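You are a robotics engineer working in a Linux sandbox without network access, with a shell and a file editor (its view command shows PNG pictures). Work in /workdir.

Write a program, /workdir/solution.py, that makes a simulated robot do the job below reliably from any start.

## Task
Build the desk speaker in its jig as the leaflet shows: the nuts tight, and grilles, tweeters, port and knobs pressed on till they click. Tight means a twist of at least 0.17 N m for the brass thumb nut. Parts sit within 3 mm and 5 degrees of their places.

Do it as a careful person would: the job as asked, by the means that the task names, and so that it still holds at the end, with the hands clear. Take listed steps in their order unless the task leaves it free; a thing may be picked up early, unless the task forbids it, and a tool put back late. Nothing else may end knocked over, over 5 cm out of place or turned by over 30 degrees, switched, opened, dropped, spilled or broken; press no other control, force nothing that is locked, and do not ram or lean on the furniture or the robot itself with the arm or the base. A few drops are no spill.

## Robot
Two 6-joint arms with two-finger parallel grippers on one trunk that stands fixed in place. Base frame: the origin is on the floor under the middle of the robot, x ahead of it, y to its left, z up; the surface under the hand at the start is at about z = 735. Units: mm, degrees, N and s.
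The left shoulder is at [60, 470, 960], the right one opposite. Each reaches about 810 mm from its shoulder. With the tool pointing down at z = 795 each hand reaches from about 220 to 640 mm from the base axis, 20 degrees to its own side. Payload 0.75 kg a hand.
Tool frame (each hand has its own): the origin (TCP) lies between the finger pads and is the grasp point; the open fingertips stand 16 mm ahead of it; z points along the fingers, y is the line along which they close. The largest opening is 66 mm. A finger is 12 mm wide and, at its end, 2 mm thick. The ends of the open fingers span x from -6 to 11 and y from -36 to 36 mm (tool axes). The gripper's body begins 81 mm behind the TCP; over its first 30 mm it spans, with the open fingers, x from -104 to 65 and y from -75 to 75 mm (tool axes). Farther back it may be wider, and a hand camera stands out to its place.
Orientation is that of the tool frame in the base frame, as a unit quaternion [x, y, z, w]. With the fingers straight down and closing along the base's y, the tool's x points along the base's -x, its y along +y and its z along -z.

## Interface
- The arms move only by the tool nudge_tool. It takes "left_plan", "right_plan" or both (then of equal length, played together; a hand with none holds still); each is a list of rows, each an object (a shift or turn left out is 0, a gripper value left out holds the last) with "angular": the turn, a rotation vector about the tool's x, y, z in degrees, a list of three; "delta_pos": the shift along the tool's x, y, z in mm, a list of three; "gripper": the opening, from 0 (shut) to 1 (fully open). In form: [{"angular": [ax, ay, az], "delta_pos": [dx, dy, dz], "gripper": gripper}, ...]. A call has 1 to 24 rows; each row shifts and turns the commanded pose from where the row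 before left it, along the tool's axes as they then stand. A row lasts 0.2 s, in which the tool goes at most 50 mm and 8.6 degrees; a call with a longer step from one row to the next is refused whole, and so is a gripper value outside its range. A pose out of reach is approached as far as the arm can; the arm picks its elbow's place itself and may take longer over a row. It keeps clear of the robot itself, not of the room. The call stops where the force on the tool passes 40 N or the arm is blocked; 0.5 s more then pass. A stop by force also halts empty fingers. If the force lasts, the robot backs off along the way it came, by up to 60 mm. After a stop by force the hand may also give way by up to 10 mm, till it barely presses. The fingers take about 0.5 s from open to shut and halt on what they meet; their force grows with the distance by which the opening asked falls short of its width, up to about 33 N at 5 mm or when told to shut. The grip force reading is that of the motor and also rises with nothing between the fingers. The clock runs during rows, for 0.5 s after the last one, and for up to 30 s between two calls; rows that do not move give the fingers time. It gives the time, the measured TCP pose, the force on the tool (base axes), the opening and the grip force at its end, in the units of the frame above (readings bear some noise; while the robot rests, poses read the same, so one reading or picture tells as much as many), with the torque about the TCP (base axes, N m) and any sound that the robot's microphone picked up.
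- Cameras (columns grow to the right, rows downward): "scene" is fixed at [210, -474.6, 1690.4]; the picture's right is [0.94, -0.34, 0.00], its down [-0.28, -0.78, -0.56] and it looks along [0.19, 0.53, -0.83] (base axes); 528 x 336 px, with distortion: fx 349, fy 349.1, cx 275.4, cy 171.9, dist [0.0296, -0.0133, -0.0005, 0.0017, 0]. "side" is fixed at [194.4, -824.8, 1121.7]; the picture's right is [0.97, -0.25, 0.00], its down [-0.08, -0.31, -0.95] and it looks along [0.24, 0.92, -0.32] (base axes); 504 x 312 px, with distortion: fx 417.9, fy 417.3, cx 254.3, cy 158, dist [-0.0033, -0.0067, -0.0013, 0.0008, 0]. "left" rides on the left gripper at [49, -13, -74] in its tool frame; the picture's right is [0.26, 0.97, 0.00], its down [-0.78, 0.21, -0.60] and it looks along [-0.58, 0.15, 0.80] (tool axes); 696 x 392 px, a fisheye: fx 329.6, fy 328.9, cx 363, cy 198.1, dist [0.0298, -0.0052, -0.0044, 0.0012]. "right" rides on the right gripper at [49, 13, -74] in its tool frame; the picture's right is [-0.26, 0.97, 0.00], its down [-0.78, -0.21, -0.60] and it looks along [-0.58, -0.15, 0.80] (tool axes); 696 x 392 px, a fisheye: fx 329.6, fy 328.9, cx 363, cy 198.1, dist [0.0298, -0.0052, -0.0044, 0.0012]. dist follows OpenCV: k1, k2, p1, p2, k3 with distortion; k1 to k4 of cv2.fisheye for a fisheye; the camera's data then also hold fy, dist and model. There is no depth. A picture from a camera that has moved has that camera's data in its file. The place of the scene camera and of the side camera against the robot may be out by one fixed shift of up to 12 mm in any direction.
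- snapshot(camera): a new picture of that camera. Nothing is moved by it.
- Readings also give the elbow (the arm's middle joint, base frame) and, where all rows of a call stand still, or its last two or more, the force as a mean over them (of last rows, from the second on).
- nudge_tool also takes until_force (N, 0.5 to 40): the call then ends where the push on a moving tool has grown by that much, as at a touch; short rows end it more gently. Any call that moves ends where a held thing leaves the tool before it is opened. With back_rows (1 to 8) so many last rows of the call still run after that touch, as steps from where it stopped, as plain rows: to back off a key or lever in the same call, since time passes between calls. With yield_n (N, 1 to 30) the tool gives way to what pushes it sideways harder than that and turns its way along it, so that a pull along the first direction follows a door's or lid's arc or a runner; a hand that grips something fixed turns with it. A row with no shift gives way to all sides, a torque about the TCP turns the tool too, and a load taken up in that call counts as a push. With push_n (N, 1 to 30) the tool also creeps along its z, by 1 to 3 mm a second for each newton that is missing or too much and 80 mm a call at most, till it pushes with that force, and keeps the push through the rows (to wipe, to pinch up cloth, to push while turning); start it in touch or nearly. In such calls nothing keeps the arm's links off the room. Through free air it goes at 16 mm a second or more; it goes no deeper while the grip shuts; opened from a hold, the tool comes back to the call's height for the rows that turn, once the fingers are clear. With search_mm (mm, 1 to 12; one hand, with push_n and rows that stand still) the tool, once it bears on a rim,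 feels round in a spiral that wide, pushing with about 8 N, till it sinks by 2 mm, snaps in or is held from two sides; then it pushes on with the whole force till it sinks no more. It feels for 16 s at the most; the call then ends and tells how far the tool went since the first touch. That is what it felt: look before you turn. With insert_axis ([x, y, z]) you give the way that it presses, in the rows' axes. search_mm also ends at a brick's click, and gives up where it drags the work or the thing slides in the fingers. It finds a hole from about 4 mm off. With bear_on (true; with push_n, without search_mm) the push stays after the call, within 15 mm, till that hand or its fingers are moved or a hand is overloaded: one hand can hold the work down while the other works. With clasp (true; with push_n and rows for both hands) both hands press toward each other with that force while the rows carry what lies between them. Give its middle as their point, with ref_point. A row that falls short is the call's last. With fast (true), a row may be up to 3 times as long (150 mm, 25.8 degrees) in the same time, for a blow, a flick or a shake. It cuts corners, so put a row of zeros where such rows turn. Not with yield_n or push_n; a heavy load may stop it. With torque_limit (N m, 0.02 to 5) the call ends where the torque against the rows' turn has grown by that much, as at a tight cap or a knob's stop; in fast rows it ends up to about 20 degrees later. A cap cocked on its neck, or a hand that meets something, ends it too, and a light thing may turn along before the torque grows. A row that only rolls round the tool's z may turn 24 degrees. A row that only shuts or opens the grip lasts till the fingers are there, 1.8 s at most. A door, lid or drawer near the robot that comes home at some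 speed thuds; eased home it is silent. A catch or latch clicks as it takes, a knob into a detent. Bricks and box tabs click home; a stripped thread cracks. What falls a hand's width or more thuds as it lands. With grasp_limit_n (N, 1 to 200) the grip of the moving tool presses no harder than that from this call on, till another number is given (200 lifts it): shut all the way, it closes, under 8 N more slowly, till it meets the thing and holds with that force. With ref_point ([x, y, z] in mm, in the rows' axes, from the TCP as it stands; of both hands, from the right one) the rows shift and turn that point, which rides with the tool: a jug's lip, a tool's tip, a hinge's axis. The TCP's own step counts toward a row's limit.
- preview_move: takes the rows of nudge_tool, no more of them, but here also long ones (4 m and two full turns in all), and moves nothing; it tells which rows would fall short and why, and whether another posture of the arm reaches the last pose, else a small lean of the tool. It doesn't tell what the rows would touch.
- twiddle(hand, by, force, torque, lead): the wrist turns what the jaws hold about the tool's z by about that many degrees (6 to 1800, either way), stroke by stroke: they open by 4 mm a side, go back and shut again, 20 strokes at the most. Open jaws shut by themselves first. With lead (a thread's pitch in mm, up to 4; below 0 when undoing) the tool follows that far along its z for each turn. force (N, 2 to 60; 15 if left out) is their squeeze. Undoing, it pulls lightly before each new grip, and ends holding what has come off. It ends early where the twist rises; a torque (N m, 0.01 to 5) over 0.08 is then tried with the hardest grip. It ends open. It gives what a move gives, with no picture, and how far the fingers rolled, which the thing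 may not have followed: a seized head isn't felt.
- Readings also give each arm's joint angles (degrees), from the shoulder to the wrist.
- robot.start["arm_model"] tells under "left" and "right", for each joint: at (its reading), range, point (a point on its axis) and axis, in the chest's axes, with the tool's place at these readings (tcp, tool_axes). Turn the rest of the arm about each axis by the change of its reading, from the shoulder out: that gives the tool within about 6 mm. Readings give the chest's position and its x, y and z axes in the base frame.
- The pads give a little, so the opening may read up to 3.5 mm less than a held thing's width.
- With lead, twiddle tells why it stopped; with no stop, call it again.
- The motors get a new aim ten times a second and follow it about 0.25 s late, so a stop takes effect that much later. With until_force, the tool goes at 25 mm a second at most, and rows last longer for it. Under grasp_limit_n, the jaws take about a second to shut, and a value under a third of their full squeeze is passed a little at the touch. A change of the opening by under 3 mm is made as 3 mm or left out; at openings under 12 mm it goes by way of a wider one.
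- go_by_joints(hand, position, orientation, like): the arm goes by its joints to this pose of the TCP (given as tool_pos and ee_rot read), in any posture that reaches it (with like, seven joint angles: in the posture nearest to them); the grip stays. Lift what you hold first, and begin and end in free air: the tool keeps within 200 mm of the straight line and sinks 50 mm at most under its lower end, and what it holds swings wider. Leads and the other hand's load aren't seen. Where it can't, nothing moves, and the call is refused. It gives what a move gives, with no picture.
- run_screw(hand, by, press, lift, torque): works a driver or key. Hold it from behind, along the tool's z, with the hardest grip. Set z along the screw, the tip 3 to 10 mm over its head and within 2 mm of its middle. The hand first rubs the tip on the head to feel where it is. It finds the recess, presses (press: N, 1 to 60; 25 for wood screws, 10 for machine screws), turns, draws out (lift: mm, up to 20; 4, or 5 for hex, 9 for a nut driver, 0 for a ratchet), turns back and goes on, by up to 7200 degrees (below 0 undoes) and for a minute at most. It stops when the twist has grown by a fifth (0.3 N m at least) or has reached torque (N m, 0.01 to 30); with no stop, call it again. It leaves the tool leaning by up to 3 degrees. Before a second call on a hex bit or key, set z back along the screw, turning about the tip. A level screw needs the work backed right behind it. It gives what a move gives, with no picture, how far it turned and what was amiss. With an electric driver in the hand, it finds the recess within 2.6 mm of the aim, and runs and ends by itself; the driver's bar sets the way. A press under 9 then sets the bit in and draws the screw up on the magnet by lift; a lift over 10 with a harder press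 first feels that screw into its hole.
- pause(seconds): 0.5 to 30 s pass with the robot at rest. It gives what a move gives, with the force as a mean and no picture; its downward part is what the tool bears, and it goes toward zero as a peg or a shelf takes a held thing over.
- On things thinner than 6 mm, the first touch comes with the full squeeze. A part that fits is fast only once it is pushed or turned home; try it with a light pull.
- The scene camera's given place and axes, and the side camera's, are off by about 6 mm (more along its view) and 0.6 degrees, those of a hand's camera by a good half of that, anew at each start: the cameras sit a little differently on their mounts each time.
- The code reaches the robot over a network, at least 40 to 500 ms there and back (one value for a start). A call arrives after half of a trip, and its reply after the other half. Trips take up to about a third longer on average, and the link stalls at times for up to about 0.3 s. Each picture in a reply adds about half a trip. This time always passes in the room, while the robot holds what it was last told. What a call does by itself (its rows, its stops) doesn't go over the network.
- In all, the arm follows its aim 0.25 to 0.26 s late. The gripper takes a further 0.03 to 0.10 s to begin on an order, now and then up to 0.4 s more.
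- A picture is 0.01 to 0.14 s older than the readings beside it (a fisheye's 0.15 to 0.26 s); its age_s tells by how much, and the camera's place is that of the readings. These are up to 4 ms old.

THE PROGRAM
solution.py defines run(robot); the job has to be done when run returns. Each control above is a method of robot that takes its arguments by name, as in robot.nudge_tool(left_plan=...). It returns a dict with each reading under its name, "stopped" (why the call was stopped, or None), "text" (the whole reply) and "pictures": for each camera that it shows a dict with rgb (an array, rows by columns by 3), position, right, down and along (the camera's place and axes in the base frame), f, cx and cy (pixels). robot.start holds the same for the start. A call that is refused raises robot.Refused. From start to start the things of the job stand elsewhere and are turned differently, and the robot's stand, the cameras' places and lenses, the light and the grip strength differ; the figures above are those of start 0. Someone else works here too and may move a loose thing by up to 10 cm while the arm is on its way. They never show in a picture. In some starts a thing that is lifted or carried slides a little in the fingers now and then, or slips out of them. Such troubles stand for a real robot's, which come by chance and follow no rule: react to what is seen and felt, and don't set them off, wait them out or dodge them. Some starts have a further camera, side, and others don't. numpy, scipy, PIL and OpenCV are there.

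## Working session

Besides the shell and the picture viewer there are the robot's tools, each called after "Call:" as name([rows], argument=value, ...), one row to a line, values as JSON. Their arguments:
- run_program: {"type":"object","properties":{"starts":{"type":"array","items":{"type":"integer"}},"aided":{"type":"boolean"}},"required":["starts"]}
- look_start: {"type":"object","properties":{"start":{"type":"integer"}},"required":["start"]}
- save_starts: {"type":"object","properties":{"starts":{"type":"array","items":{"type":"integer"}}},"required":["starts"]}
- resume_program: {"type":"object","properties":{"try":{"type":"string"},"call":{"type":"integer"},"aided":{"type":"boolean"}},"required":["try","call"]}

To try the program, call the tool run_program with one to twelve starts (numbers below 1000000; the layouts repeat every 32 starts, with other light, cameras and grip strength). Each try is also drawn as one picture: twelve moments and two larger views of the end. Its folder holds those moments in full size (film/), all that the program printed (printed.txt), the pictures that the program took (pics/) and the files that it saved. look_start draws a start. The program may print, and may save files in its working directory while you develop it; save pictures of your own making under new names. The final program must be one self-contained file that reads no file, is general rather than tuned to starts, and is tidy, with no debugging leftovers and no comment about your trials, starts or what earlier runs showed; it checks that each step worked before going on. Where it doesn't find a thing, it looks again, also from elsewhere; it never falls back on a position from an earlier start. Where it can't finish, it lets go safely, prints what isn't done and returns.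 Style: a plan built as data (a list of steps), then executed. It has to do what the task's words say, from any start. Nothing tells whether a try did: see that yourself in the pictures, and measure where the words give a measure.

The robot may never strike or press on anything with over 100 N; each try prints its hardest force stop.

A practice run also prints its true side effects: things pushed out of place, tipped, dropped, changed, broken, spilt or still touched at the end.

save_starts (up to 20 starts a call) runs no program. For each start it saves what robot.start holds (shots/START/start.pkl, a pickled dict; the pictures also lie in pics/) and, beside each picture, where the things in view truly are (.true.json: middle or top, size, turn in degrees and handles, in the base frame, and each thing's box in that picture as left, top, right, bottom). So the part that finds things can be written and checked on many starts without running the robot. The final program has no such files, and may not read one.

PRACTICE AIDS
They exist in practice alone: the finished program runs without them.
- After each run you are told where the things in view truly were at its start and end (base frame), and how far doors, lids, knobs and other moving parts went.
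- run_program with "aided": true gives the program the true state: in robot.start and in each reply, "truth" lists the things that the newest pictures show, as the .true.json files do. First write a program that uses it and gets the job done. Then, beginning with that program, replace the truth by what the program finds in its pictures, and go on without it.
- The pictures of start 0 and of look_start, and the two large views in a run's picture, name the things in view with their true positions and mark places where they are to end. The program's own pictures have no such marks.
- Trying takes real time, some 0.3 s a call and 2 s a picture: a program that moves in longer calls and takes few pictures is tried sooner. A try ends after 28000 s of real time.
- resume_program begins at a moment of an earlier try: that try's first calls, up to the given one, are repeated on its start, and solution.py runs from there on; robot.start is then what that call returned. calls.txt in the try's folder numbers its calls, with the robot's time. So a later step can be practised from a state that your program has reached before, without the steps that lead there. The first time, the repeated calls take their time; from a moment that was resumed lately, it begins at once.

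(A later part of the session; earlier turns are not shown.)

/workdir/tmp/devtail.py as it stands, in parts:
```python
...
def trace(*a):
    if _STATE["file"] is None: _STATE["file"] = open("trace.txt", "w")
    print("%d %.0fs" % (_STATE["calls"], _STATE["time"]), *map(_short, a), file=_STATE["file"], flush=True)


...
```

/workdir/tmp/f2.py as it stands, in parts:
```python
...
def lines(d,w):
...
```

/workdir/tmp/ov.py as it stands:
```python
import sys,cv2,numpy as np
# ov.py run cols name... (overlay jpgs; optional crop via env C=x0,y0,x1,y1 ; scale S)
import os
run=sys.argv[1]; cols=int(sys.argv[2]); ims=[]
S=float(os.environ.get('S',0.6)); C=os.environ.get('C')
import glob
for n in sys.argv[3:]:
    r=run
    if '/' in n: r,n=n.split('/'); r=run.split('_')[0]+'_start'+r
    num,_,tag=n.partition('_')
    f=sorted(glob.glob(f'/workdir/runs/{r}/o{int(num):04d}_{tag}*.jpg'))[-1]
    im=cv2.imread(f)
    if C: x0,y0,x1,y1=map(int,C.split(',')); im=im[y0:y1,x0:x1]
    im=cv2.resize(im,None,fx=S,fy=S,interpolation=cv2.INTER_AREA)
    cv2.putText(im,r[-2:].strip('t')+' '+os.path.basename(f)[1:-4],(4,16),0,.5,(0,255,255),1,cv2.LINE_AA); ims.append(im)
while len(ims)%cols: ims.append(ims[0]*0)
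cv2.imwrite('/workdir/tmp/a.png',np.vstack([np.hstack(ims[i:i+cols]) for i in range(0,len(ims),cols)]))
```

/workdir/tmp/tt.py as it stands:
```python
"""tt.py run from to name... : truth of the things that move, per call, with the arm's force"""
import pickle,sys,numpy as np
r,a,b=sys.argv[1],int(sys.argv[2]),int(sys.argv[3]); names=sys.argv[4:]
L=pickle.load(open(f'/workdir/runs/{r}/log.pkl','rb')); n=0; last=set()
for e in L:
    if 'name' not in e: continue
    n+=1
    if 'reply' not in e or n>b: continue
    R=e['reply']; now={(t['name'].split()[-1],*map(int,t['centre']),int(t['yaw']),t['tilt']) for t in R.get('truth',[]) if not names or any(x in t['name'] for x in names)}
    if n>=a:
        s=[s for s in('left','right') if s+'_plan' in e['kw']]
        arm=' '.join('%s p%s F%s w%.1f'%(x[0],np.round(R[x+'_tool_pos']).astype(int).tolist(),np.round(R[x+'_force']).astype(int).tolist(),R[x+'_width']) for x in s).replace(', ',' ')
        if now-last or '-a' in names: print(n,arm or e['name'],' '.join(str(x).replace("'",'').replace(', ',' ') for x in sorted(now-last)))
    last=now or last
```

```bash
cd /workdir; cat src/j_move.py
```

```text
# ---------------------------------------------------------------------------------------------
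# Getting about, and looking
# ---------------------------------------------------------------------------------------------

LOOK_BACK = 58.0
# How a part may sit otherwise in the grip, as it was taken and after a slide: twists in tool axes if crisp, else in its own.
CRISP_LEEWAYS = [1.2, 0.5, 1.2, 0.8, 1.0, 0.8], [4.0, 0.8, 5.0, 2.0, 9.0, 2.0]
ROUND_LEEWAYS = [1.2, 0.5, 1.2, 0.4, 0.5, 0.4], [4.0, 0.8, 5.0, 0.5, 0.8, 0.5]
VAGUE_LEEWAYS = [3.0, 0.5, 0.6, 0.4, 1.0, 0.4], [4.0, 0.6, 2.5, 0.4, 9.0, 0.4]
SHIFTS = [(0, 0, 0, 0, 0, 0), (0, 0, 4, 0, 0, 0), (4, 0, 0, 0, 0, 0), (-4, 0, 0, 0, 0, 0)]
PIVOTS = [(0, 0, 0, 0, 7, 0), (0, 0, 0, 0, -7, 0)]
SWING_LEEWAY = [0.6, 0.4, 0.6, 0.4, 8.0, 0.4]
# How a part may sit otherwise in its seat, as twists in the base's axes.
SEAT_LEEWAYS = {DIVIDER: [1, 0.5, 6, 0.4, 3, 0.4], PAD: [3, 3, 0.7, 0.3, 0.3, 3]}


def covariance(T, leeway):
    """A leeway that is given in a pose's axes, as a covariance in the base's."""
    axes = np.kron(np.eye(2), T[:3, :3])
    return axes @ np.diag(np.square(leeway)) @ axes.T


def station(side, x, y, z, yaw=0.0, pitch=0.0):
    """A pose of the left hand, or its mirror image for the right one."""
    return pose((x, MIRROR[side] * y, z), pointing(MIRROR[side] * yaw, pitch))


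def parking(side):
    return station(side, 330, 430, 1000)


def vantage(side, point, height, turn, farthest):
    """A pose from which a hand's camera looks down on a point, clear of the robot's body and of the stands."""
    bearing = np.degrees(np.arctan2(*(point[:2] - SHOULDER[side][:2])[::-1])) + turn
    x, y = point[:2] - 0.15 * height * rot_z(bearing)[:2, 0]
    return pose((np.clip(x, TRUNK_FRONT + 100, farthest), y, point[2] + height), pointing(bearing, -5))


def overlook(part, hold):
    """A pose behind the grasp from which the whole of the part shows between the open fingers, a divider's face too."""
    kind = part.kind
    along = apply(inv(hold.G), kind.shape.rigid_edges[:, :3])[:, 0]
    back = np.clip(max(along.mean() + 10, along.max() - 22), 0, 55)
    aside = -40 * MIRROR[hold.side] * (kind is DIVIDER)
    return part.T @ hold.G @ pose((back, aside, hold.grip.point[2] - kind.height - LOOK_BACK))


class Scout:
    """Moves the hands over the bench and keeps track of where things are."""

    def __init__(self, robot):
        self.arms = Arms(robot)
        self.calibration = self.arms.calibration
        self.bench = Bench(self.calibration)
        self.hold = None

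    def travel(self, side, goal, part=None, opening=None, rest=3):
        """Takes a hand, with the part that it may hold, over everything on the way to a pose."""
        arms, relief = self.arms, self.bench.relief(part)
        other = SIDES[1 - SIDES.index(side)]
        if distance(arms.tool(other), parking(other)) > 40 and distance(goal, parking(side)) > 1:
            self.travel(other, parking(other), rest=0)
        points = hand_points(side, round(max(opening or 0, arms.width(side))))
        droop = np.zeros(len(points))
        if part:
            load = apply(inv(self.hold.G), part.kind.shape.rigid_edges[:, :3])
            points, droop = np.vstack([points, load]), np.r_[droop, 4 + 0.12 * np.linalg.norm(load - PINCH, axis=1)]
        start = arms.tool(side)
        samples = [arms.path(side, start, goal)(s) for s in np.linspace(0, 1, 30)]
        wanting = [relief.depths(apply(T, points) - droop[:, None] * UP)[-1] + 14 for T in samples]
        level = max([T[2, 3] + more for T, more in zip(samples, wanting) if more > 0], default=0)
        if level > start[2, 3] + 2:
            arms.rise(side, level - start[2, 3], 20)
        arms.anchor(side)
        start, above = arms.tool(side), lifted(goal, max(0, level - goal[2, 3]))
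        path, last = arms.path(side, start, above), level < goal[2, 3] + 2
        allowed = [relief.overreach(apply(T, points)) for T in (start, above)]

        def clear_of_stands(s):
            excess = relief.overreach(apply(path(s), points)) - np.interp(s, (0, 1), allowed)
            return shifted(path(s), np.array([-max(excess, 0), 0, 0]))

        if not (arms.follow(side, clear_of_stands, TRAVEL, opening, rest * last)
                and (last or arms.go(side, goal, 20, rest=rest))):
            raise Trouble(f"the {side} arm was stopped on its way")

    def close_in(self, side, goal, opening):
        """Takes an empty hand a short way to a pose: straight where nothing is in between."""
        arms, relief = self.arms, self.bench.relief()
        path, points = arms.path(side, arms.tool(side), goal), hand_points(side, opening)
        depths = [relief.depths(apply(path(s), points))[1] for s in np.linspace(0, 1, 12)]
        if max(depths) > max(0, depths[-1]):
            arms.go(side, lifted(goal, (arms.tool(side) - goal)[2, 3]), GENTLE, opening=opening)
        arms.go(side, goal, GENTLE, opening=opening, rest=3)

    def look_over(self, part, hold):
        """A picture from behind a grasp."""
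        T = overlook(part, hold)
        depth = self.bench.relief().depths(apply(T, hand_points(hold.side, FULL_OPENING)))[2]
        self.travel(hold.side, lifted(T, max(0, depth + 4)), opening=FULL_OPENING)
        return self.arms.look(hold.side)

    def look_along(self, side):
        """A picture along the cabinet from one of its ends, in which the table behind it shows too."""
        x, y = self.bench.cabinet[:2, 3] * (1, MIRROR[side])
        self.travel(side, station(side, x + 30, y + 215, 985, -80), opening=FULL_OPENING)
        return self.arms.look(side)

    def survey(self):
        """Finds the cameras' mounts, the cabinet and the kit's parts."""
        arms, bench, pictures = self.arms, self.bench, {side: [] for side in SIDES}
        for side in SIDES:
            arms.anchor(side)
        for left, right, wanted in ((290, 290, True), (480, 100, True), (290, 290, False), (100, 480, True)):
            arms.go_both({"left": station("left", 350, left, 1035, 0, -14),
                          "right": station("right", 350, right, 1035, 0, -14)}, rest=3)
            for side in SIDES * wanted:
                pictures[side].append(arms.snapshot(side))
        for side in SIDES:
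            self.calibration.mount[side] = find_mount([arms.robot.start["pictures"][side], *pictures[side]], arms.given[side])
        views = [arms.look(side, picture) for side in SIDES for picture in pictures[side]]
        if not bench.find_cabinet(views):
            raise Trouble("the cabinet is not in sight")
        views += [self.look_along(side) for side in SIDES]
        bench.calibrate(views)
        bench.find_parts(views)
        trace("calibration", self.calibration.x)
        trace("lacking", [kind.name for kind in bench.lacking()])

    def glance(self, kind, point, height, turn, reach):
        """Looks down on a point. Gives the part of a kind that shows within a reach of it, or None."""
        side, relief = min(SIDES, key=lambda side: np.linalg.norm(point - SHOULDER[side])), self.bench.relief()
        T = vantage(side, point, height, turn * MIRROR[side], relief.stands - 105)
        self.arms.rise(side, max(0, TABLE + 130 - self.arms.tool(side)[2, 3]), 20)
        self.travel(side, lifted(T, max(0, relief.top_under(T[:3, 3]) + 35 - T[2, 3])), opening=FULL_OPENING)
        view = self.arms.look(side)
        part = self.bench.find_stray(view, kind, point, reach)
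        trace("look for", kind.name, point, part and (part.kind.tilt, part.T[:3, 3], yaw_of(part.T)))
        trace_fit("stray", view, [(part.kind.shape, part.T)] if part else [])
        return part

    def look_for(self, kind, near=None):
        """Looks for a part of a kind about a place, then all over the bench, and then again from other sides."""
        grid = [self.bench.cabinet[:3, 3] + (x, y, 0) for x in (-170, -40, 90) for y in range(-440, 441, 220)]
        if near is not None:
            grid.sort(key=lambda point: np.linalg.norm(point - near))
            grid[:0] = [np.array([near[0] + x, near[1], TABLE]) for x in (0, 70, -70)]
        for count, point in enumerate(grid * 2):
            turn = 35 * ((count + count // len(grid)) % 3 - 1)
            part = self.glance(kind, point, 170, turn, 170)
            if part := part and self.glance(kind, part.T[:3, 3], 100 + part.kind.radius, turn / 2, 30 + part.kind.radius):
                self.bench.parts.append(part)
                return part
        raise Trouble(f"no {kind.name} is to be seen")

    def sight(self, view, part, radius, leeway):
        """Finds a standing part near where it was. Tells whether the picture shows it there."""
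        kind, others, T = part.kind, self.bench.things(part) + self.bench.fixtures, part.T
        leeway = [leeway, leeway, 2.5, 0.5, 0.5, 0.01 if kind.round else leeway]
        fit = view.search(kind.shape, T, leeway, apply(T, kind.middle), radius, others)
        score = quality(view, kind, fit, others) if fit.count else 0.0
        trace("sight", kind.name, fit.share, fit.count, score, twist_between(T, fit.T, T[:3, 3]))
        trace_fit("sight", view, [(kind.shape, fit.T)], others)
        if score < 0.38:
            return False
        ray = apply(fit.T, kind.level * UP) - view.eye
        higher = (fit.T - T)[2, 3]
        part.T = shifted(fit.T, ray / ray[2] * (0.6 * kind.crisp * np.clip(higher, -4, 4) - higher))
        return True

    def see_held(self, view, part):
        """Finds how the part sits in the fingers."""
        hold, kind = self.hold, part.kind
        shape = pad_shape(self.arms.width(hold.side) + 0.75) if kind is PAD else kind.shape
        T, pads = view.tool @ inv(hold.G), apply(view.tool, PINCH)
        axes = np.kron(np.eye(2), view.tool[:3, :3])
        leeways = ROUND_LEEWAYS if kind.round else CRISP_LEEWAYS if kind.crisp else VAGUE_LEEWAYS
        tight, loose = (covariance(view.tool if kind.crisp else T, leeway) for leeway in leeways)
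        best = max(Fit(T, share=0.3), view.fit(shape, T, tight, pads, (), (8, 5, 3, 2)), key=lambda fit: fit.share)
        slid = max((view.fit(shape, twisted(T, axes @ twist, pads), loose, pads, (), (12, 8, 5, 3, 2), T)
                    for twist in SHIFTS + PIVOTS * (not kind.round)), key=lambda fit: fit.share)
        trace("held", kind.name, best.share, best.count, axes.T @ twist_between(T, best.T, pads),
              slid.share, axes.T @ twist_between(T, slid.T, pads))
        best = slid if slid.share > best.share + 0.12 else best
        trace_fit("held", view, [(shape, best.T)])
        hold.G, part.T = inv(best.T) @ view.tool, best.T

    def see_swing(self, view, part, cabinet):
        """Finds how far a part that is part way into the cabinet has swung about the fingers' pads."""
        shape, others = part.kind.shape, [(self.bench.host, cabinet)]
        T, pads = view.tool @ inv(self.hold.G), apply(view.tool, PINCH)
        leeway = covariance(view.tool, SWING_LEEWAY)
        best = max((view.fit(shape, turned(T, rot(angle * view.tool[:3, 1]), pads), leeway, pads, others, (8, 5, 3, 2), T)
                    for angle in range(-12, 13, 3)), key=lambda fit: fit.share)
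        trace("swing", best.share, best.count, twist_between(T, best.T, pads))
        trace_fit("swing", view, [(shape, best.T)], others)
        self.hold.G, part.T = inv(best.T) @ view.tool, best.T

    def see_host(self, view, *without):
        """Finds the cabinet in a picture. Gives the fit, or None."""
        shape, T, others = self.bench.host, self.bench.cabinet, self.bench.others(*without)
        fit = view.search(shape, T, [3, 3, 2.5, 0.7, 0.7, 1.0], apply(view.tool, TIP), 20, others)
        trace("host", fit.share, fit.count, twist_between(T, fit.T, apply(view.tool, TIP)))
        trace_fit("host", view, [(shape, fit.T)] + [
            pair for pair in others if np.linalg.norm(pair[1][:3, 3] - apply(view.tool, TIP)) < 90], others)
        return fit if fit.share > 0.35 and fit.count > 20 else None

    def see_seated(self, view, part, seat):
        """Finds a part about a pose in the cabinet's axes. Gives that pose and the part's as they show, or None."""
        kind, believed = part.kind, self.bench.cabinet
        host = kind is not BAFFLE and self.see_host(view, part)
        cabinet = host.T if host else believed
        others = [(shape, cabinet @ inv(believed) @ T) for shape, T in self.bench.things(part)]
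        T = cabinet @ seat
        middle = apply(T, kind.middle)
        leeway = np.array(SEAT_LEEWAYS.get(kind, [3, 3, 4, 3, 3, 0.01 if kind.round else 3]))
        fit = view.fit(kind.shape, T, leeway, middle, others, (8, 5, 3, 2))
        if kind is DIVIDER:
            wedged = [view.fit(kind.shape, twisted(T, np.array([0, 0, height, 0, tilt, 0]), middle), leeway,
                               middle + height * UP, others, (12, 8, 5, 3, 2))
                      for height in range(6, 55, 6) for tilt in (0, -5, 5)]
            best = max((fit, *wedged), key=lambda fit: fit.share * fit.count * ((fit.T - T)[2, 3] > -4))
            fit = best if best.share > fit.share + 0.08 or (fit.T - T)[2, 3] < -4 else fit
        elif fit.share < 0.6:
            wider = view.search(kind.shape, T, leeway * (2, 2, 1, 1, 1, 2), middle, 30, others)
            fit = wider if wider.share > fit.share + 0.1 else fit
        score = quality(view, kind, fit, others) if fit.count else 0.0
        trace("seated", kind.name, fit.share, fit.count, score, twist_between(T, fit.T, middle))
        trace_fit("seated", view, [(kind.shape, fit.T)], others)
        if score < 0.2:
            return None
        part.T = believed @ inv(cabinet) @ fit.T
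        return T, fit.T
```

```bash
cd /workdir/tmp; awk '$1>=69 && $1<=130' ../runs/018_start36/trace.txt | cut -c1-170 | grep -vE "host|SAID go_by" | head -70; python tt.py 018_start36 74 130 divider | head -40; ls ../runs/018_start36/o00[7-9]* ../runs/018_start36/o01[0-3]* | xargs -n1 basename | tr '\n' ' '
```

```text
69 168s seated amplifier 0.85 389 0.61 [-0.49 -0.17 1.09 0.05 -0.64 -0.02]
69 168s LEG divider 2.91 slide_in left 16 0 [543.2 282.3 740.0] -90.32 [475.0 -11.7 743.1] -0.06
71 174s sight divider 0.96 217 0.80 [-1.55 6.00 2.19 -0.10 -0.25 0.34]
73 179s down [0.15 0.24 0.76]
74 181s down [0.85 -0.93 -0.10]
75 182s shut 4.80 33.00 [1.01 -0.82 0.16]
80 192s held divider 0.73 75 [2.88 -0.37 -1.48 0.34 0.77 -0.32] 0.89 [3.68 -0.93 -5.00 0.05 -0.39 -0.18]
80 192s line up [2.79 1.00 -4.70 0.12 0.21 0.35]
81 195s feed 67.19 [-0.56 -0.40 67.0 0.14 -0.09 -0.28]
82 197s feed 62.50 [-1.33 1.55 59.3 0.48 0.24 0.00]
83 199s feed 54.78 [-0.57 1.07 54.0 0.41 0.28 -0.05]
84 201s feed 50.00 [0.02 1.75 47.9 0.36 -0.32 0.10]
84 201s corner in [-0.21 -0.32 47.5 0.36 -0.32 0.10]
85 206s dipped [-3.78 -3.47 53.6 -0.45 0.10 -0.76]
86 208s feed 49.07 [1.24 -1.31 52.9 -0.37 -0.41 -0.11]
86 208s catches [0, 1]
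91 219s feed 6.00 [0.56 -1.12 8.39 -0.19 -0.19 -0.21]
92 221s feed 3.89 [1.20 -1.52 8.37 -0.21 -0.37 -0.36]
93 223s press 9 [5.57 0.75 -3.58 0.01 1.01 0.61] [-2.9, 2.9, 9.0]
94 225s squared [6.31 -0.41 4.64 -0.11 0.82 0.41]
99 233s held divider 0.71 75 [-1.83 0.66 -0.04 0.02 0.02 -0.50] 0.85 [-2.02 0.10 -6.31 0.02 -0.89 -0.25]
99 233s line up [-3.07 -0.04 -11.4 0.34 1.26 -0.10]
101 236s held divider 0.88 88 [0.18 -0.01 -0.31 0.01 -0.00 -0.16] 0.88 [0.32 -0.30 -1.57 -0.19 -0.57 0.10]
101 236s line up [0.16 0.91 -0.14 -0.08 0.09 -0.22]
102 238s feed 62.64 [0.50 0.41 62.6 0.04 -0.23 0.22]
103 240s feed 58.08 [-0.43 0.42 56.4 0.47 0.05 -0.24]
104 242s feed 51.93 [0.01 2.32 49.1 0.45 0.25 0.11]
105 244s feed 50.00 [0.25 0.93 48.6 -0.02 -0.09 0.05]
105 244s corner in [0.20 0.02 48.5 -0.02 -0.09 0.05]
106 249s dipped [-3.32 -3.75 52.9 -0.26 -0.03 -0.80]
107 251s feed 48.40 [0.70 -1.39 52.5 -0.14 -0.33 -0.09]
107 251s catches [0, 2]
112 262s feed 6.00 [0.02 -1.04 8.61 0.24 -0.04 -0.18]
113 264s press 9 [5.31 0.52 -3.59 -0.26 1.15 0.60] [-3.1, 3.2, 9.0]
114 266s squared [4.67 -0.34 4.42 0.10 1.31 0.50]
119 274s held divider 0.67 72 [-1.86 0.49 0.26 -0.08 -0.84 -0.63] 0.90 [-1.55 -0.18 -7.15 -0.13 -2.76 -0.33]
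119 274s line up [-5.61 -0.33 -12.7 -0.07 3.00 -0.52]
121 277s held divider 0.89 87 [-0.18 -0.01 -0.09 -0.00 -0.39 0.13] 0.91 [-0.06 -0.19 -0.94 -0.13 -0.70 0.25]
121 277s line up [-0.45 1.10 0.24 -0.12 0.25 0.20]
122 279s feed 62.26 [-0.51 -0.45 61.7 0.01 -0.21 -0.14]
123 281s feed 57.21 [-0.91 -0.25 56.0 -0.16 -0.08 0.05]
124 283s feed 51.51 [0.76 -0.23 51.9 -0.17 -0.04 0.03]
125 285s feed 50.00 [0.71 0.56 50.2 0.16 -0.25 0.03]
125 285s corner in [0.52 -0.15 50.0 0.16 -0.25 0.03]
126 290s dipped [-2.88 -2.87 53.5 -0.45 -0.20 -0.48]
127 292s feed 48.99 [0.75 -1.96 52.6 -0.22 -0.51 0.13]
127 292s catches [0, 3]
76 l p[548 318 821] F[1 0 -6] w4.8 (divider 547 286 795 -90 0)
77 l p[548 317 903] F[1 -1 -5] w4.8 (divider 547 287 877 -90 1)
78 l p[442 -15 899] F[-7 11 0] w4.8 (divider 479 -11 879 0 8)
79 l p[442 -14 870] F[0 -1 3] w4.8 (divider 479 -11 850 0 8)
81 l p[445 -14 866] F[-4 8 1] w4.8 (divider 482 -10 845 0 8)
82 l p[444 -13 858] F[-2 3 1] w4.8 (divider 481 -9 837 0 7)
83 l p[445 -13 853] F[0 1 2] w4.8 (divider 482 -9 832 0 7)
84 l p[445 -12 846] F[3 -6 4] w4.8 (divider 482 -8 826 1 9)
85 l p[447 -16 849] F[-8 10 1] w4.8 (divider 481 -12 828 -1 7)
86 l p[448 -17 848] F[-2 2 4] w4.8 (divider 482 -13 827 0 8)
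87 l p[449 -19 872] F[3 -5 -3] w4.8 (divider 483 -15 851 1 8)
88 l p[448 -19 904] F[-9 12 -1] w4.8 (divider 482 -15 882 1 8)
89 l p[453 165 902] F[7 -6 -1] w4.8 (divider 488 168 881 1 8)
90 l p[453 164 872] F[0 0 2] w4.8 (divider 488 167 851 0 8)
91 l p[453 163 863] F[0 -1 6] w4.8 (divider 488 166 842 0 8)
92 l p[454 163 863] F[-2 1 10] w4.8 (divider 489 166 842 0 7)
93 l p[460 164 860] F[-3 3 9] w4.8 (divider 493 166 835 1 0)
95 l p[460 163 880] F[1 -1 -5] w4.8 (divider 493 166 856 1 0)
96 l p[460 163 909] F[1 -1 -5] w4.8 (divider 493 166 884 1 0)
97 l p[448 -14 911] F[-6 11 -2] w4.8 (divider 484 -10 892 0 9)
98 l p[447 -13 876] F[1 0 2] w4.8 (divider 484 -10 857 0 9)
100 l p[445 -15 865] F[-6 11 -2] w4.8 (divider 482 -11 846 0 8)
102 l p[446 -13 861] F[-1 2 2] w4.8 (divider 482 -9 841 1 8)
103 l p[445 -13 855] F[-2 2 3] w4.8 (divider 482 -9 835 1 8)
104 l p[446 -11 847] F[-1 3 1] w4.8 (divider 482 -7 828 1 8)
105 l p[446 -12 847] F[9 -13 -2] w4.8 (divider 482 -8 827 1 8)
106 l p[447 -16 847] F[-8 10 2] w4.8 (divider 482 -12 827 0 8)
107 l p[448 -18 847] F[-7 11 3] w4.8 (divider 482 -13 827 1 8)
108 l p[448 -19 872] F[11 -14 -1] w4.8 (divider 482 -14 851 1 8)
109 l p[449 -21 928] F[-7 10 -1] w4.8 (divider 483 -16 908 1 9)
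110 l p[454 165 904] F[7 -6 -2] w4.8 (divider 489 167 885 0 9)
111 l p[452 163 873] F[1 -1 2] w4.8 (divider 488 166 853 0 9)
112 l p[453 163 863] F[0 -1 7] w4.8 (divider 488 166 843 0 9)
113 l p[458 163 859] F[-3 3 9] w4.8 (divider 492 166 836 1 1)
115 l p[459 163 880] F[1 -1 -5] w4.8 (divider 492 166 857 1 1)
116 l p[459 163 909] F[1 -1 -6] w4.8 (divider 492 166 885 1 1)
117 l p[445 -15 909] F[-7 10 -2] w4.8 (divider 483 -11 891 0 10)
118 l p[448 -13 876] F[0 -1 2] w4.8 (divider 486 -9 858 1 10)
120 l p[446 -14 864] F[-4 6 0] w4.8 (divider 482 -11 844 0 7)
122 l p[445 -14 859] F[8 -14 -2] w4.8 (divider 481 -11 839 -1 7)
o0071_sight.jpg o0080_held.jpg o0080_host.jpg o0099_held.jpg o0099_host.jpg o0101_held.jpg o0101_host.jpg o0119_held.jpg o0119_host.jpg o0121_held.jpg o0121_host.jpg o0139_held.jpg o0139_host.jpg 
```

```bash
cd /workdir/tmp; python tt.py 018_start36 40 400 amp batt | head; python tt.py 018_start36 352 385 divider | head -40; S=0.62 python ov.py 018_start36 2 80_held 80_host 101_held 101_host
```

```text
40 l p[461 26 835] F[2 -1 -4] w43.2 (pack 456 30 753 90 0)
53 l p[318 48 770] F[0 3 4] w47.0 (amplifier 316 55 776 -126 0)
54 l p[319 48 796] F[2 -5 -5] w47.0 (amplifier 316 55 802 -126 0)
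55 l p[320 46 861] F[1 -2 -5] w47.0 (amplifier 317 54 867 -126 0)
56 l p[514 27 861] F[-9 10 -2] w47.0 (amplifier 507 30 865 -89 4)
57 l p[515 28 814] F[0 1 2] w47.0 (amplifier 508 31 818 -89 4)
59 l p[518 27 794] F[-10 10 1] w47.0 (amplifier 510 30 799 -90 1)
61 l p[519 26 791] F[-7 7 1] w47.0 (amplifier 512 30 796 -90 1)
62 l p[519 26 790] F[-1 2 2] w47.0 (amplifier 512 30 795 -90 1)
63 l p[518 28 786] F[-7 8 2] w47.0 (amplifier 511 32 792 -90 2) (pack 455 30 753 90 0)
359 l p[592 311 791] F[-7 2 2] w4.8 (divider 592 286 770 -90 0)
360 l p[592 311 815] F[2 0 -6] w4.8 (divider 592 285 794 -90 0)
361 l p[592 310 895] F[3 -1 -4] w4.8 (divider 592 285 874 -90 0)
362 l p[449 68 892] F[-7 7 -1] w4.8 (divider 480 72 872 0 4)
363 l p[449 68 867] F[1 -1 2] w4.8 (divider 480 71 847 0 4)
365 l p[447 69 864] F[9 -8 -2] w4.8 (divider 480 72 846 0 8)
367 l p[447 70 858] F[1 -1 3] w4.8 (divider 480 73 840 0 8)
368 l p[447 69 855] F[-4 5 2] w4.8 (divider 481 72 836 0 8)
369 l p[447 69 850] F[2 -1 4] w4.8 (divider 480 72 832 0 8)
370 l p[448 69 848] F[-3 3 1] w4.8 (divider 481 73 831 0 8)
371 l p[450 68 844] F[-6 7 1] w4.8 (divider 479 72 822 1 0)
372 l p[449 68 838] F[-5 5 1] w4.8 (divider 479 72 816 0 1)
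373 l p[449 68 838] F[-7 8 0] w4.8 (divider 479 71 816 0 1)
375 l p[450 68 833] F[-8 8 1] w4.8 (divider 480 71 811 0 1)
376 l p[449 68 819] F[-1 1 3] w4.8 (divider 479 72 797 0 0)
377 l p[450 68 804] F[2 -3 2] w4.8 (divider 479 72 782 0 0)
378 l p[450 68 799] F[-6 7 2] w4.8 (divider 480 72 777 0 0)
379 l p[450 68 796] F[-1 1 6] w4.8 (divider 480 72 774 0 0)
380 l p[451 67 796] F[-2 2 7] w4.8 (divider 480 71 774 0 0) (divider 489 -13 803 179 37)
```

View /workdir/tmp/a.png

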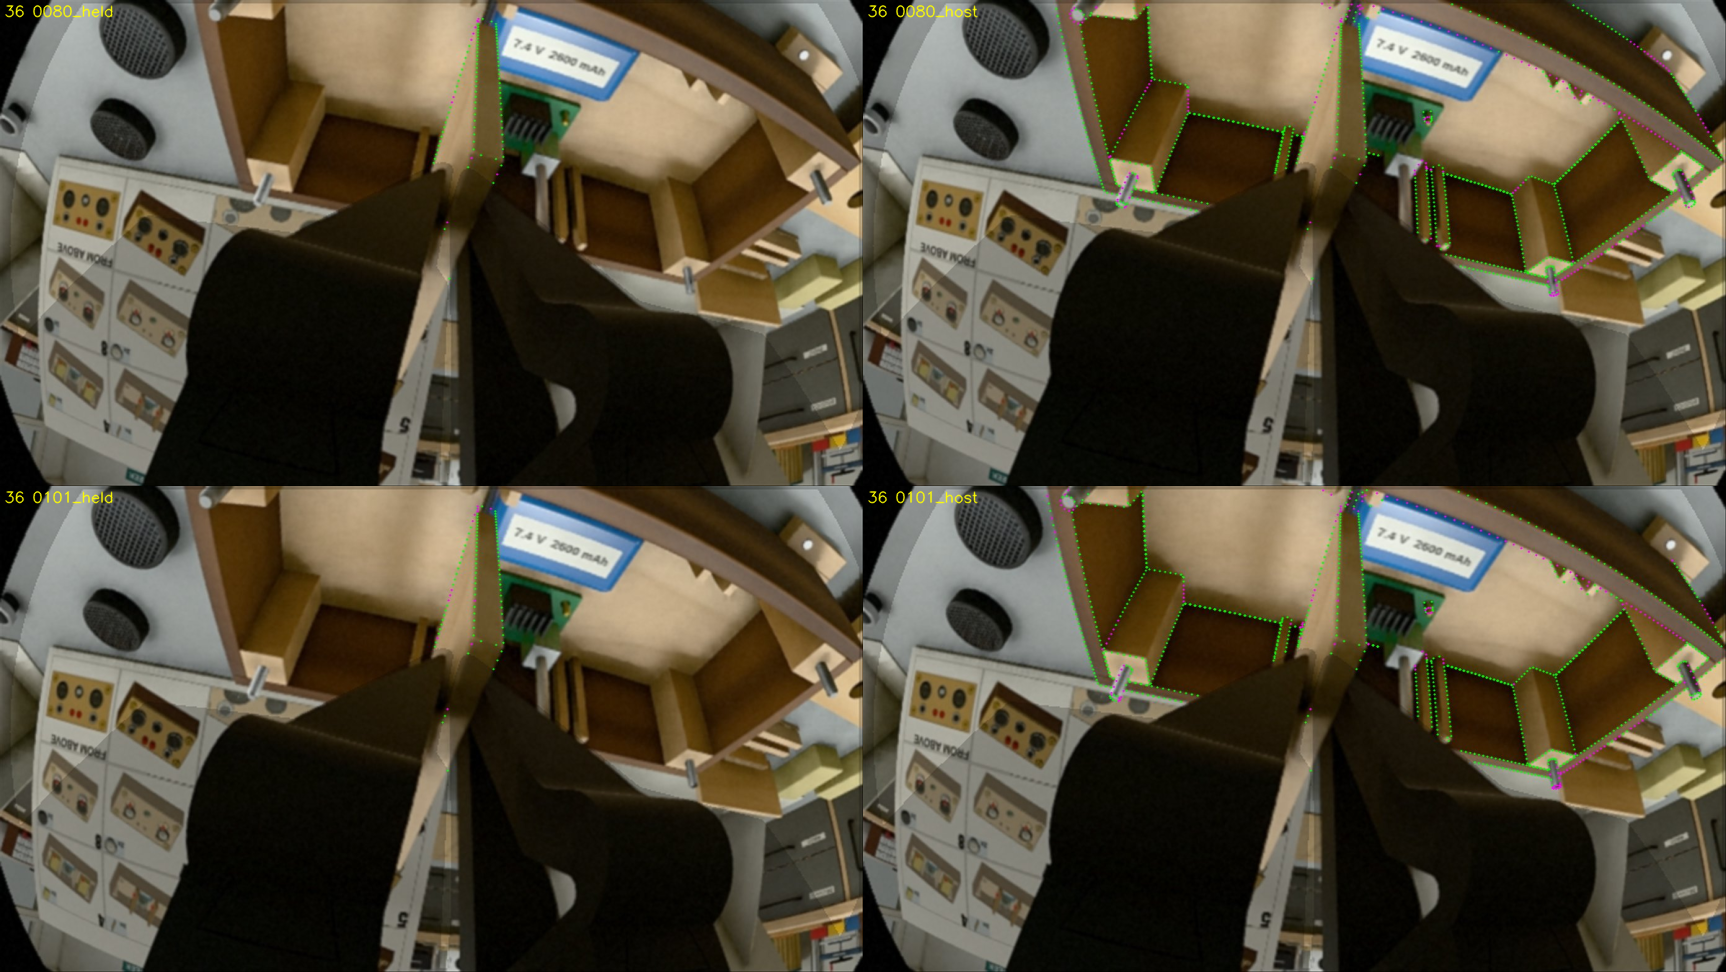

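```bash
cd /workdir/tmp; cat > t60.py <<'E'
"""t60.py RUNGLOB: true divider pose at 'corner in' and 'dipped'"""
import pickle,sys,glob,re,numpy as np
CAB={(430,80):[23],(480,-70):[16,21],(480,-20):[18,27],(480,30):[3,4,8,12,29],(480,80):[1,7,9,10,11,14,15,20,22],(480,130):[0,31],(530,30):[5,6,17,25,26,28,30],(530,80):[2,19],(530,130):[13,24]}
cab={l:k for k,v in CAB.items() for l in v}
rows=[]
for d in sorted(sum((glob.glob('/workdir/runs/'+g+'_start*') for g in sys.argv[1:]),[])):
    s=int(d.split('start')[1]); cx,cy=cab[s%32]
    try: L=[e for e in pickle.load(open(d+'/log.pkl','rb')) if 'name' in e]
    except Exception: continue
    leg=None; lines=open(d+'/trace.txt').read().split('\n')
    def tr(n):
        best=None
        for e in L[n-1::-1][:3]:
            for t in e.get('reply',{}).get('truth',[]):
                if 'divider' in t['name'] and abs(t['centre'][0]-cx)<25 and abs(t['centre'][1]-cy)<60 and t['centre'][2]>790: return t
    for i,l in enumerate(lines):
        w=l.split()
        if len(w)<3: continue
        if w[2]=='LEG': leg=w[3:8]; k=0
        if w[2]=='corner' and leg[0]=='divider':
            n=int(w[0]); a,b=tr(n),tr(n+1); k+=1
            out=next((x.split()[2] for x in lines[i+1:i+12] if len(x.split())>2 and x.split()[2] in('catches','slide','LOST','TROUBLE')),'?')
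            if out=='?': out='slide'
            if a and b:
                nums=[float(x) for x in re.findall(r'-?\d+\.?\d*',l.split('[')[1])]
                sy=42*np.sign(a['centre'][1]-cy)
                print(d.split('/')[-1],n,leg[3][0],leg[4],k,'in x%+d y%+d z%d t%d yaw%d | read x%+.1f z%.1f | dipped x%+d y%+d z%d t%d yaw%d'%(a['centre'][0]-cx+2.4,a['centre'][1]-cy-sy,a['centre'][2],a['tilt'],(a['yaw']+90)%180-90,nums[0],nums[2],b['centre'][0]-cx,b['centre'][1]-cy-sy,b['centre'][2],b['tilt'],(b['yaw']+90)%180-90),out)
E
python t60.py 016 017 018 | sed 's/_start/:/' | awk '!($1=="018:36" && $5>3)'
```

```text
016:11 77 l 0 1 in x+0 y+0 z835 t9 yaw0 | read x+0.2 z51.7 | dipped x+0 y+0 z825 t1 yaw0 catches
016:11 96 l 0 2 in x-1 y+1 z832 t9 yaw1 | read x-1.2 z46.5 | dipped x-1 y+1 z828 t1 yaw1 slide
016:11 120 l 0 1 in x+0 y+0 z832 t9 yaw0 | read x-0.2 z49.3 | dipped x-1 y+0 z825 t1 yaw0 slide
016:13 77 l 0 1 in x+0 y+1 z833 t8 yaw0 | read x-0.6 z49.2 | dipped x-2 y+1 z826 t1 yaw0 slide
016:13 106 l 0 1 in x+1 y+1 z832 t8 yaw0 | read x+0.6 z51.6 | dipped x-1 y+0 z822 t1 yaw0 slide
016:14 96 l 0 1 in x+1 y+0 z832 t8 yaw0 | read x+0.8 z48.9 | dipped x-1 y+0 z823 t0 yaw0 slide
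016:14 123 l 0 1 in x+0 y+1 z832 t8 yaw0 | read x-0.5 z49.7 | dipped x-1 y+0 z823 t0 yaw0 slide
016:15 145 l 0 1 in x-1 y+0 z832 t9 yaw0 | read x-3.0 z49.8 | dipped x-1 y+0 z823 t1 yaw0 slide
016:15 174 l 0 1 in x+0 y+0 z832 t8 yaw1 | read x-0.3 z50.5 | dipped x-2 y+0 z823 t1 yaw0 slide
016:20 77 l 0 1 in x+1 y+0 z833 t9 yaw0 | read x+0.5 z49.9 | dipped x-1 y+0 z826 t1 yaw0 slide
016:20 106 l 0 1 in x+1 y+0 z834 t8 yaw0 | read x-0.4 z51.2 | dipped x-1 y+0 z824 t1 yaw0 slide
016:22 87 l 0 1 in x+2 y+0 z831 t9 yaw0 | read x+0.9 z49.1 | dipped x+0 y+0 z823 t0 yaw0 slide
016:22 115 l 0 1 in x+1 y+0 z831 t8 yaw0 | read x-0.1 z49.9 | dipped x+0 y+0 z823 t1 yaw0 slide
016:28 123 l 20 1 in x-2 y+1 z831 t9 yaw0 | read x-3.8 z48.3 | dipped x-2 y+2 z824 t2 yaw0 catches
016:28 143 l 20 2 in x+0 y+2 z835 t9 yaw1 | read x-0.2 z51.5 | dipped x-3 y+5 z840 t5 yaw1 catches
016:28 166 l 20 3 in x+0 y+0 z833 t9 yaw-1 | read x-0.6 z48.4 | dipped x-2 y+1 z829 t2 yaw-1 catches
016:28 187 l 20 4 in x-1 y+3 z830 t10 yaw2 | read x-2.0 z45.1 | dipped x-3 y+5 z829 t5 yaw3 catches
016:28 210 l 20 5 in x+0 y+0 z833 t9 yaw-2 | read x-0.2 z48.9 | dipped x-2 y+1 z827 t1 yaw-1 slide
016:28 237 l 0 1 in x+0 y+1 z832 t8 yaw0 | read x-1.0 z48.9 | dipped x-2 y+1 z825 t1 yaw0 slide
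016:29 81 l 16 1 in x+1 y+1 z833 t9 yaw0 | read x-0.9 z49.7 | dipped x-1 y+0 z823 t1 yaw0 slide
016:29 108 l 0 1 in x+1 y+0 z833 t9 yaw0 | read x+0.6 z50.4 | dipped x-1 y+0 z824 t1 yaw0 slide
016:30 99 l 24 1 in x+1 y+1 z829 t9 yaw0 | read x-0.9 z46.6 | dipped x-1 y+0 z823 t1 yaw0 slide
016:30 127 l 16 1 in x+0 y-2 z837 t9 yaw0 | read x-0.5 z50.1 | dipped x-1 y-1 z828 t0 yaw0 slide
016:31 75 l 0 1 in x+0 y+0 z832 t8 yaw0 | read x-0.7 z49.3 | dipped x-1 y+0 z823 t0 yaw0 slide
016:31 105 l 0 1 in x+4 y+0 z827 t8 yaw0 | read x+0.5 z52.1 | dipped x+2 y-3 z825 t10 yaw1 catches
016:31 128 l 0 2 in x+0 y+0 z836 t9 yaw1 | read x+0.2 z51.1 | dipped x-1 y+0 z826 t1 yaw0 slide
016:6 96 l 24 1 in x+4 y+2 z828 t7 yaw0 | read x-0.1 z46.7 | dipped x+2 y-1 z831 t4 yaw-2 catches
016:6 117 l 24 2 in x+3 y+3 z831 t9 yaw1 | read x-0.3 z47.6 | dipped x+1 y+2 z829 t6 yaw0 catches
016:6 163 l 24 3 in x+4 y+3 z831 t7 yaw-1 | read x+0.5 z51.0 | dipped x+0 y+11 z838 t8 yaw-1 catches
016:6 208 l 24 4 in x+0 y+0 z824 t8 yaw2 | read x-3.2 z43.5 | dipped x-8 y+7 z835 t2 yaw2 catches
016:6 228 l 24 5 in x+4 y-4 z835 t9 yaw-3 | read x+0.3 z50.6 | dipped x+0 y-6 z829 t3 yaw-4 catches
016:6 271 l 24 6 in x+5 y+3 z831 t6 yaw0 | read x+0.8 z50.8 | dipped x+2 y+0 z830 t5 yaw-1 catches
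016:6 314 l 24 1 in x+4 y+1 z830 t8 yaw0 | read x+0.3 z49.2 | dipped x+2 y-2 z830 t5 yaw-1 catches
016:6 336 l 24 2 in x+4 y+1 z829 t7 yaw1 | read x+0.6 z50.1 | dipped x-3 y+1 z846 t7 yaw1 catches
016:6 358 l 24 3 in x+3 y-2 z835 t9 yaw-2 | read x+0.7 z51.0 | dipped x+0 y-1 z823 t1 yaw0 slide
016:6 389 l 0 1 in x+5 y-1 z828 t7 yaw0 | read x+0.9 z51.5 | dipped x-1 y-1 z818 t2 yaw0 slide
016:8 82 l 16 1 in x+4 y+1 z832 t9 yaw0 | read x+1.0 z50.6 | dipped x+2 y-1 z829 t6 yaw-1 catches
016:8 105 l 16 2 in x+3 y+3 z831 t9 yaw1 | read x+1.1 z50.4 | dipped x+1 y+0 z828 t7 yaw0 catches
016:8 126 l 16 3 in x+3 y+1 z830 t8 yaw-1 | read x+1.6 z49.0 | dipped x+2 y+0 z829 t6 yaw-2 catches
016:8 147 l 16 4 in x+2 y+2 z830 t9 yaw2 | read x+0.5 z48.3 | dipped x-2 y+0 z823 t1 yaw0 slide
016:8 176 l 0 1 in x+0 y-1 z834 t9 yaw0 | read x-0.2 z50.5 | dipped x-1 y-1 z825 t0 yaw0 slide
017:13 80 l 0 1 in x+0 y+0 z833 t9 yaw0 | read x+0.0 z49.5 | dipped x-1 y+0 z825 t1 yaw0 slide
017:19 105 l 16 1 in x+3 y-1 z833 t9 yaw0 | read x+0.9 z50.0 | dipped x+0 y+0 z822 t1 yaw0 slide
017:2 75 l 8 1 in x+2 y+0 z833 t9 yaw0 | read x+0.2 z52.0 | dipped x-1 y+0 z821 t1 yaw0 slide
018:32 123 l 0 1 in x+1 y+0 z832 t8 yaw0 | read x+0.6 z49.5 | dipped x-1 y+0 z825 t1 yaw0 slide
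018:32 155 l 0 1 in x+2 y+0 z828 t8 yaw0 | read x+0.7 z49.7 | dipped x-1 y+0 z820 t0 yaw0 slide
018:33 78 l 0 1 in x+2 y+1 z833 t9 yaw0 | read x+0.4 z51.1 | dipped x+0 y+0 z822 t1 yaw0 slide
018:33 105 l 0 1 in x+0 y+1 z836 t9 yaw1 | read x-0.6 z50.2 | dipped x-1 y+1 z828 t1 yaw1 slide
018:34 119 l 8 1 in x+1 y+1 z831 t9 yaw0 | read x-0.5 z49.8 | dipped x-2 y+1 z822 t1 yaw0 slide
018:34 149 l 0 1 in x+1 y+0 z829 t9 yaw0 | read x+0.5 z47.9 | dipped x-1 y+0 z822 t1 yaw0 slide
018:35 103 l 16 1 in x+4 y+1 z830 t8 yaw0 | read x+0.0 z48.3 | dipped x+2 y-2 z828 t7 yaw-1 catches
018:35 126 l 16 2 in x+3 y+0 z836 t9 yaw0 | read x+0.4 z51.5 | dipped x-1 y-1 z825 t1 yaw0 slide
018:35 154 l 0 1 in x+2 y-1 z831 t8 yaw-1 | read x+0.5 z49.7 | dipped x+0 y-1 z822 t0 yaw0 slide
018:36 84 l 16 1 in x+4 y+4 z826 t9 yaw1 | read x-0.2 z47.5 | dipped x+1 y+0 z828 t7 yaw-1 catches
018:36 105 l 16 2 in x+4 y+4 z827 t8 yaw1 | read x+0.2 z48.5 | dipped x+2 y+0 z827 t8 yaw0 catches
018:36 125 l 16 3 in x+5 y+2 z828 t7 yaw-1 | read x+0.5 z50.0 | dipped x+2 y-1 z827 t8 yaw-1 catches
018:36 294 l 16 1 in x+8 y+1 z829 t8 yaw0 | read x+1.7 z50.9 | dipped x+4 y-4 z828 t7 yaw-1 catches
018:36 313 l 16 2 in x+6 y+2 z828 t7 yaw0 | read x+1.0 z50.7 | dipped x+2 y-2 z827 t8 yaw-1 catches
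018:36 335 l 16 3 in x+5 y+0 z860 t36 yaw0 | read x-0.3 z50.8 | dipped x+3 y-3 z849 t28 yaw0 slide
018:36 370 l 0 1 in x+10 y-1 z803 t37 yaw-1 | read x+0.9 z50.1 | dipped x+8 y-1 z803 t37 yaw-1 slide
018:37 120 l 28 1 in x+3 y+1 z832 t9 yaw0 | read x-0.0 z49.7 | dipped x+0 y+0 z827 t7 yaw0 catches
018:37 141 l 28 2 in x+3 y+2 z835 t10 yaw1 | read x+1.4 z52.0 | dipped x-2 y+0 z823 t2 yaw0 catches
018:37 162 l 28 3 in x+1 y-1 z833 t6 yaw-1 | read x+0.5 z51.0 | dipped x-1 y+0 z821 t1 yaw0 slide
018:37 191 l 16 1 in x+0 y+0 z830 t9 yaw0 | read x-1.0 z47.3 | dipped x-2 y+0 z823 t1 yaw0 slide
018:39 195 l 0 1 in x+0 y+1 z830 t8 yaw0 | read x-1.1 z47.0 | dipped x-2 y+1 z822 t1 yaw0 slide
018:39 218 l 0 1 in x+0 y+1 z832 t8 yaw0 | read x-0.5 z49.6 | dipped x-2 y+1 z820 t0 yaw0 slide
018:41 93 l 0 1 in x+1 y-1 z833 t8 yaw0 | read x+0.3 z50.8 | dipped x-1 y+0 z824 t0 yaw0 slide
018:41 122 l 0 1 in x+1 y+0 z833 t9 yaw0 | read x+0.1 z50.4 | dipped x-1 y+0 z824 t1 yaw0 slide
018:45 138 l 0 1 in x+0 y+0 z837 t9 yaw1 | read x-1.3 z51.6 | dipped x-1 y+0 z825 t1 yaw0 slide
018:45 167 l 0 1 in x+0 y+0 z833 t8 yaw0 | read x-0.2 z49.6 | dipped x-1 y+1 z826 t1 yaw0 slide
018:48 85 l 20 1 in x-1 y-2 z832 t8 yaw0 | read x-4.3 z50.6 | dipped x-1 y-1 z820 t1 yaw0 slide
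018:48 116 r 8 1 in x+3 y-1 z827 t8 yaw0 | read x-0.0 z51.3 | dipped x+0 y+0 z825 t10 yaw1 catches
018:48 139 r 8 2 in x+0 y-1 z835 t9 yaw1 | read x+0.1 z49.7 | dipped x-2 y+0 z828 t1 yaw1 slide
018:48 172 l 20 1 in x-1 y-1 z831 t8 yaw0 | read x-4.1 z50.8 | dipped x-1 y-2 z820 t1 yaw0 slide
018:51 148 l 16 1 in x+2 y-1 z834 t9 yaw0 | read x+0.9 z49.7 | dipped x-1 y-1 z824 t1 yaw1 slide
018:51 177 l 8 1 in x+1 y+0 z832 t10 yaw1 | read x-0.3 z48.6 | dipped x-1 y-1 z824 t2 yaw0 slide
018:55 92 l 0 1 in x-1 y+0 z834 t9 yaw0 | read x-3.1 z50.8 | dipped x-1 y+0 z824 t1 yaw0 slide
018:55 124 l 0 1 in x+1 y+0 z831 t9 yaw1 | read x-0.4 z49.4 | dipped x-1 y-1 z822 t1 yaw0 slide
```

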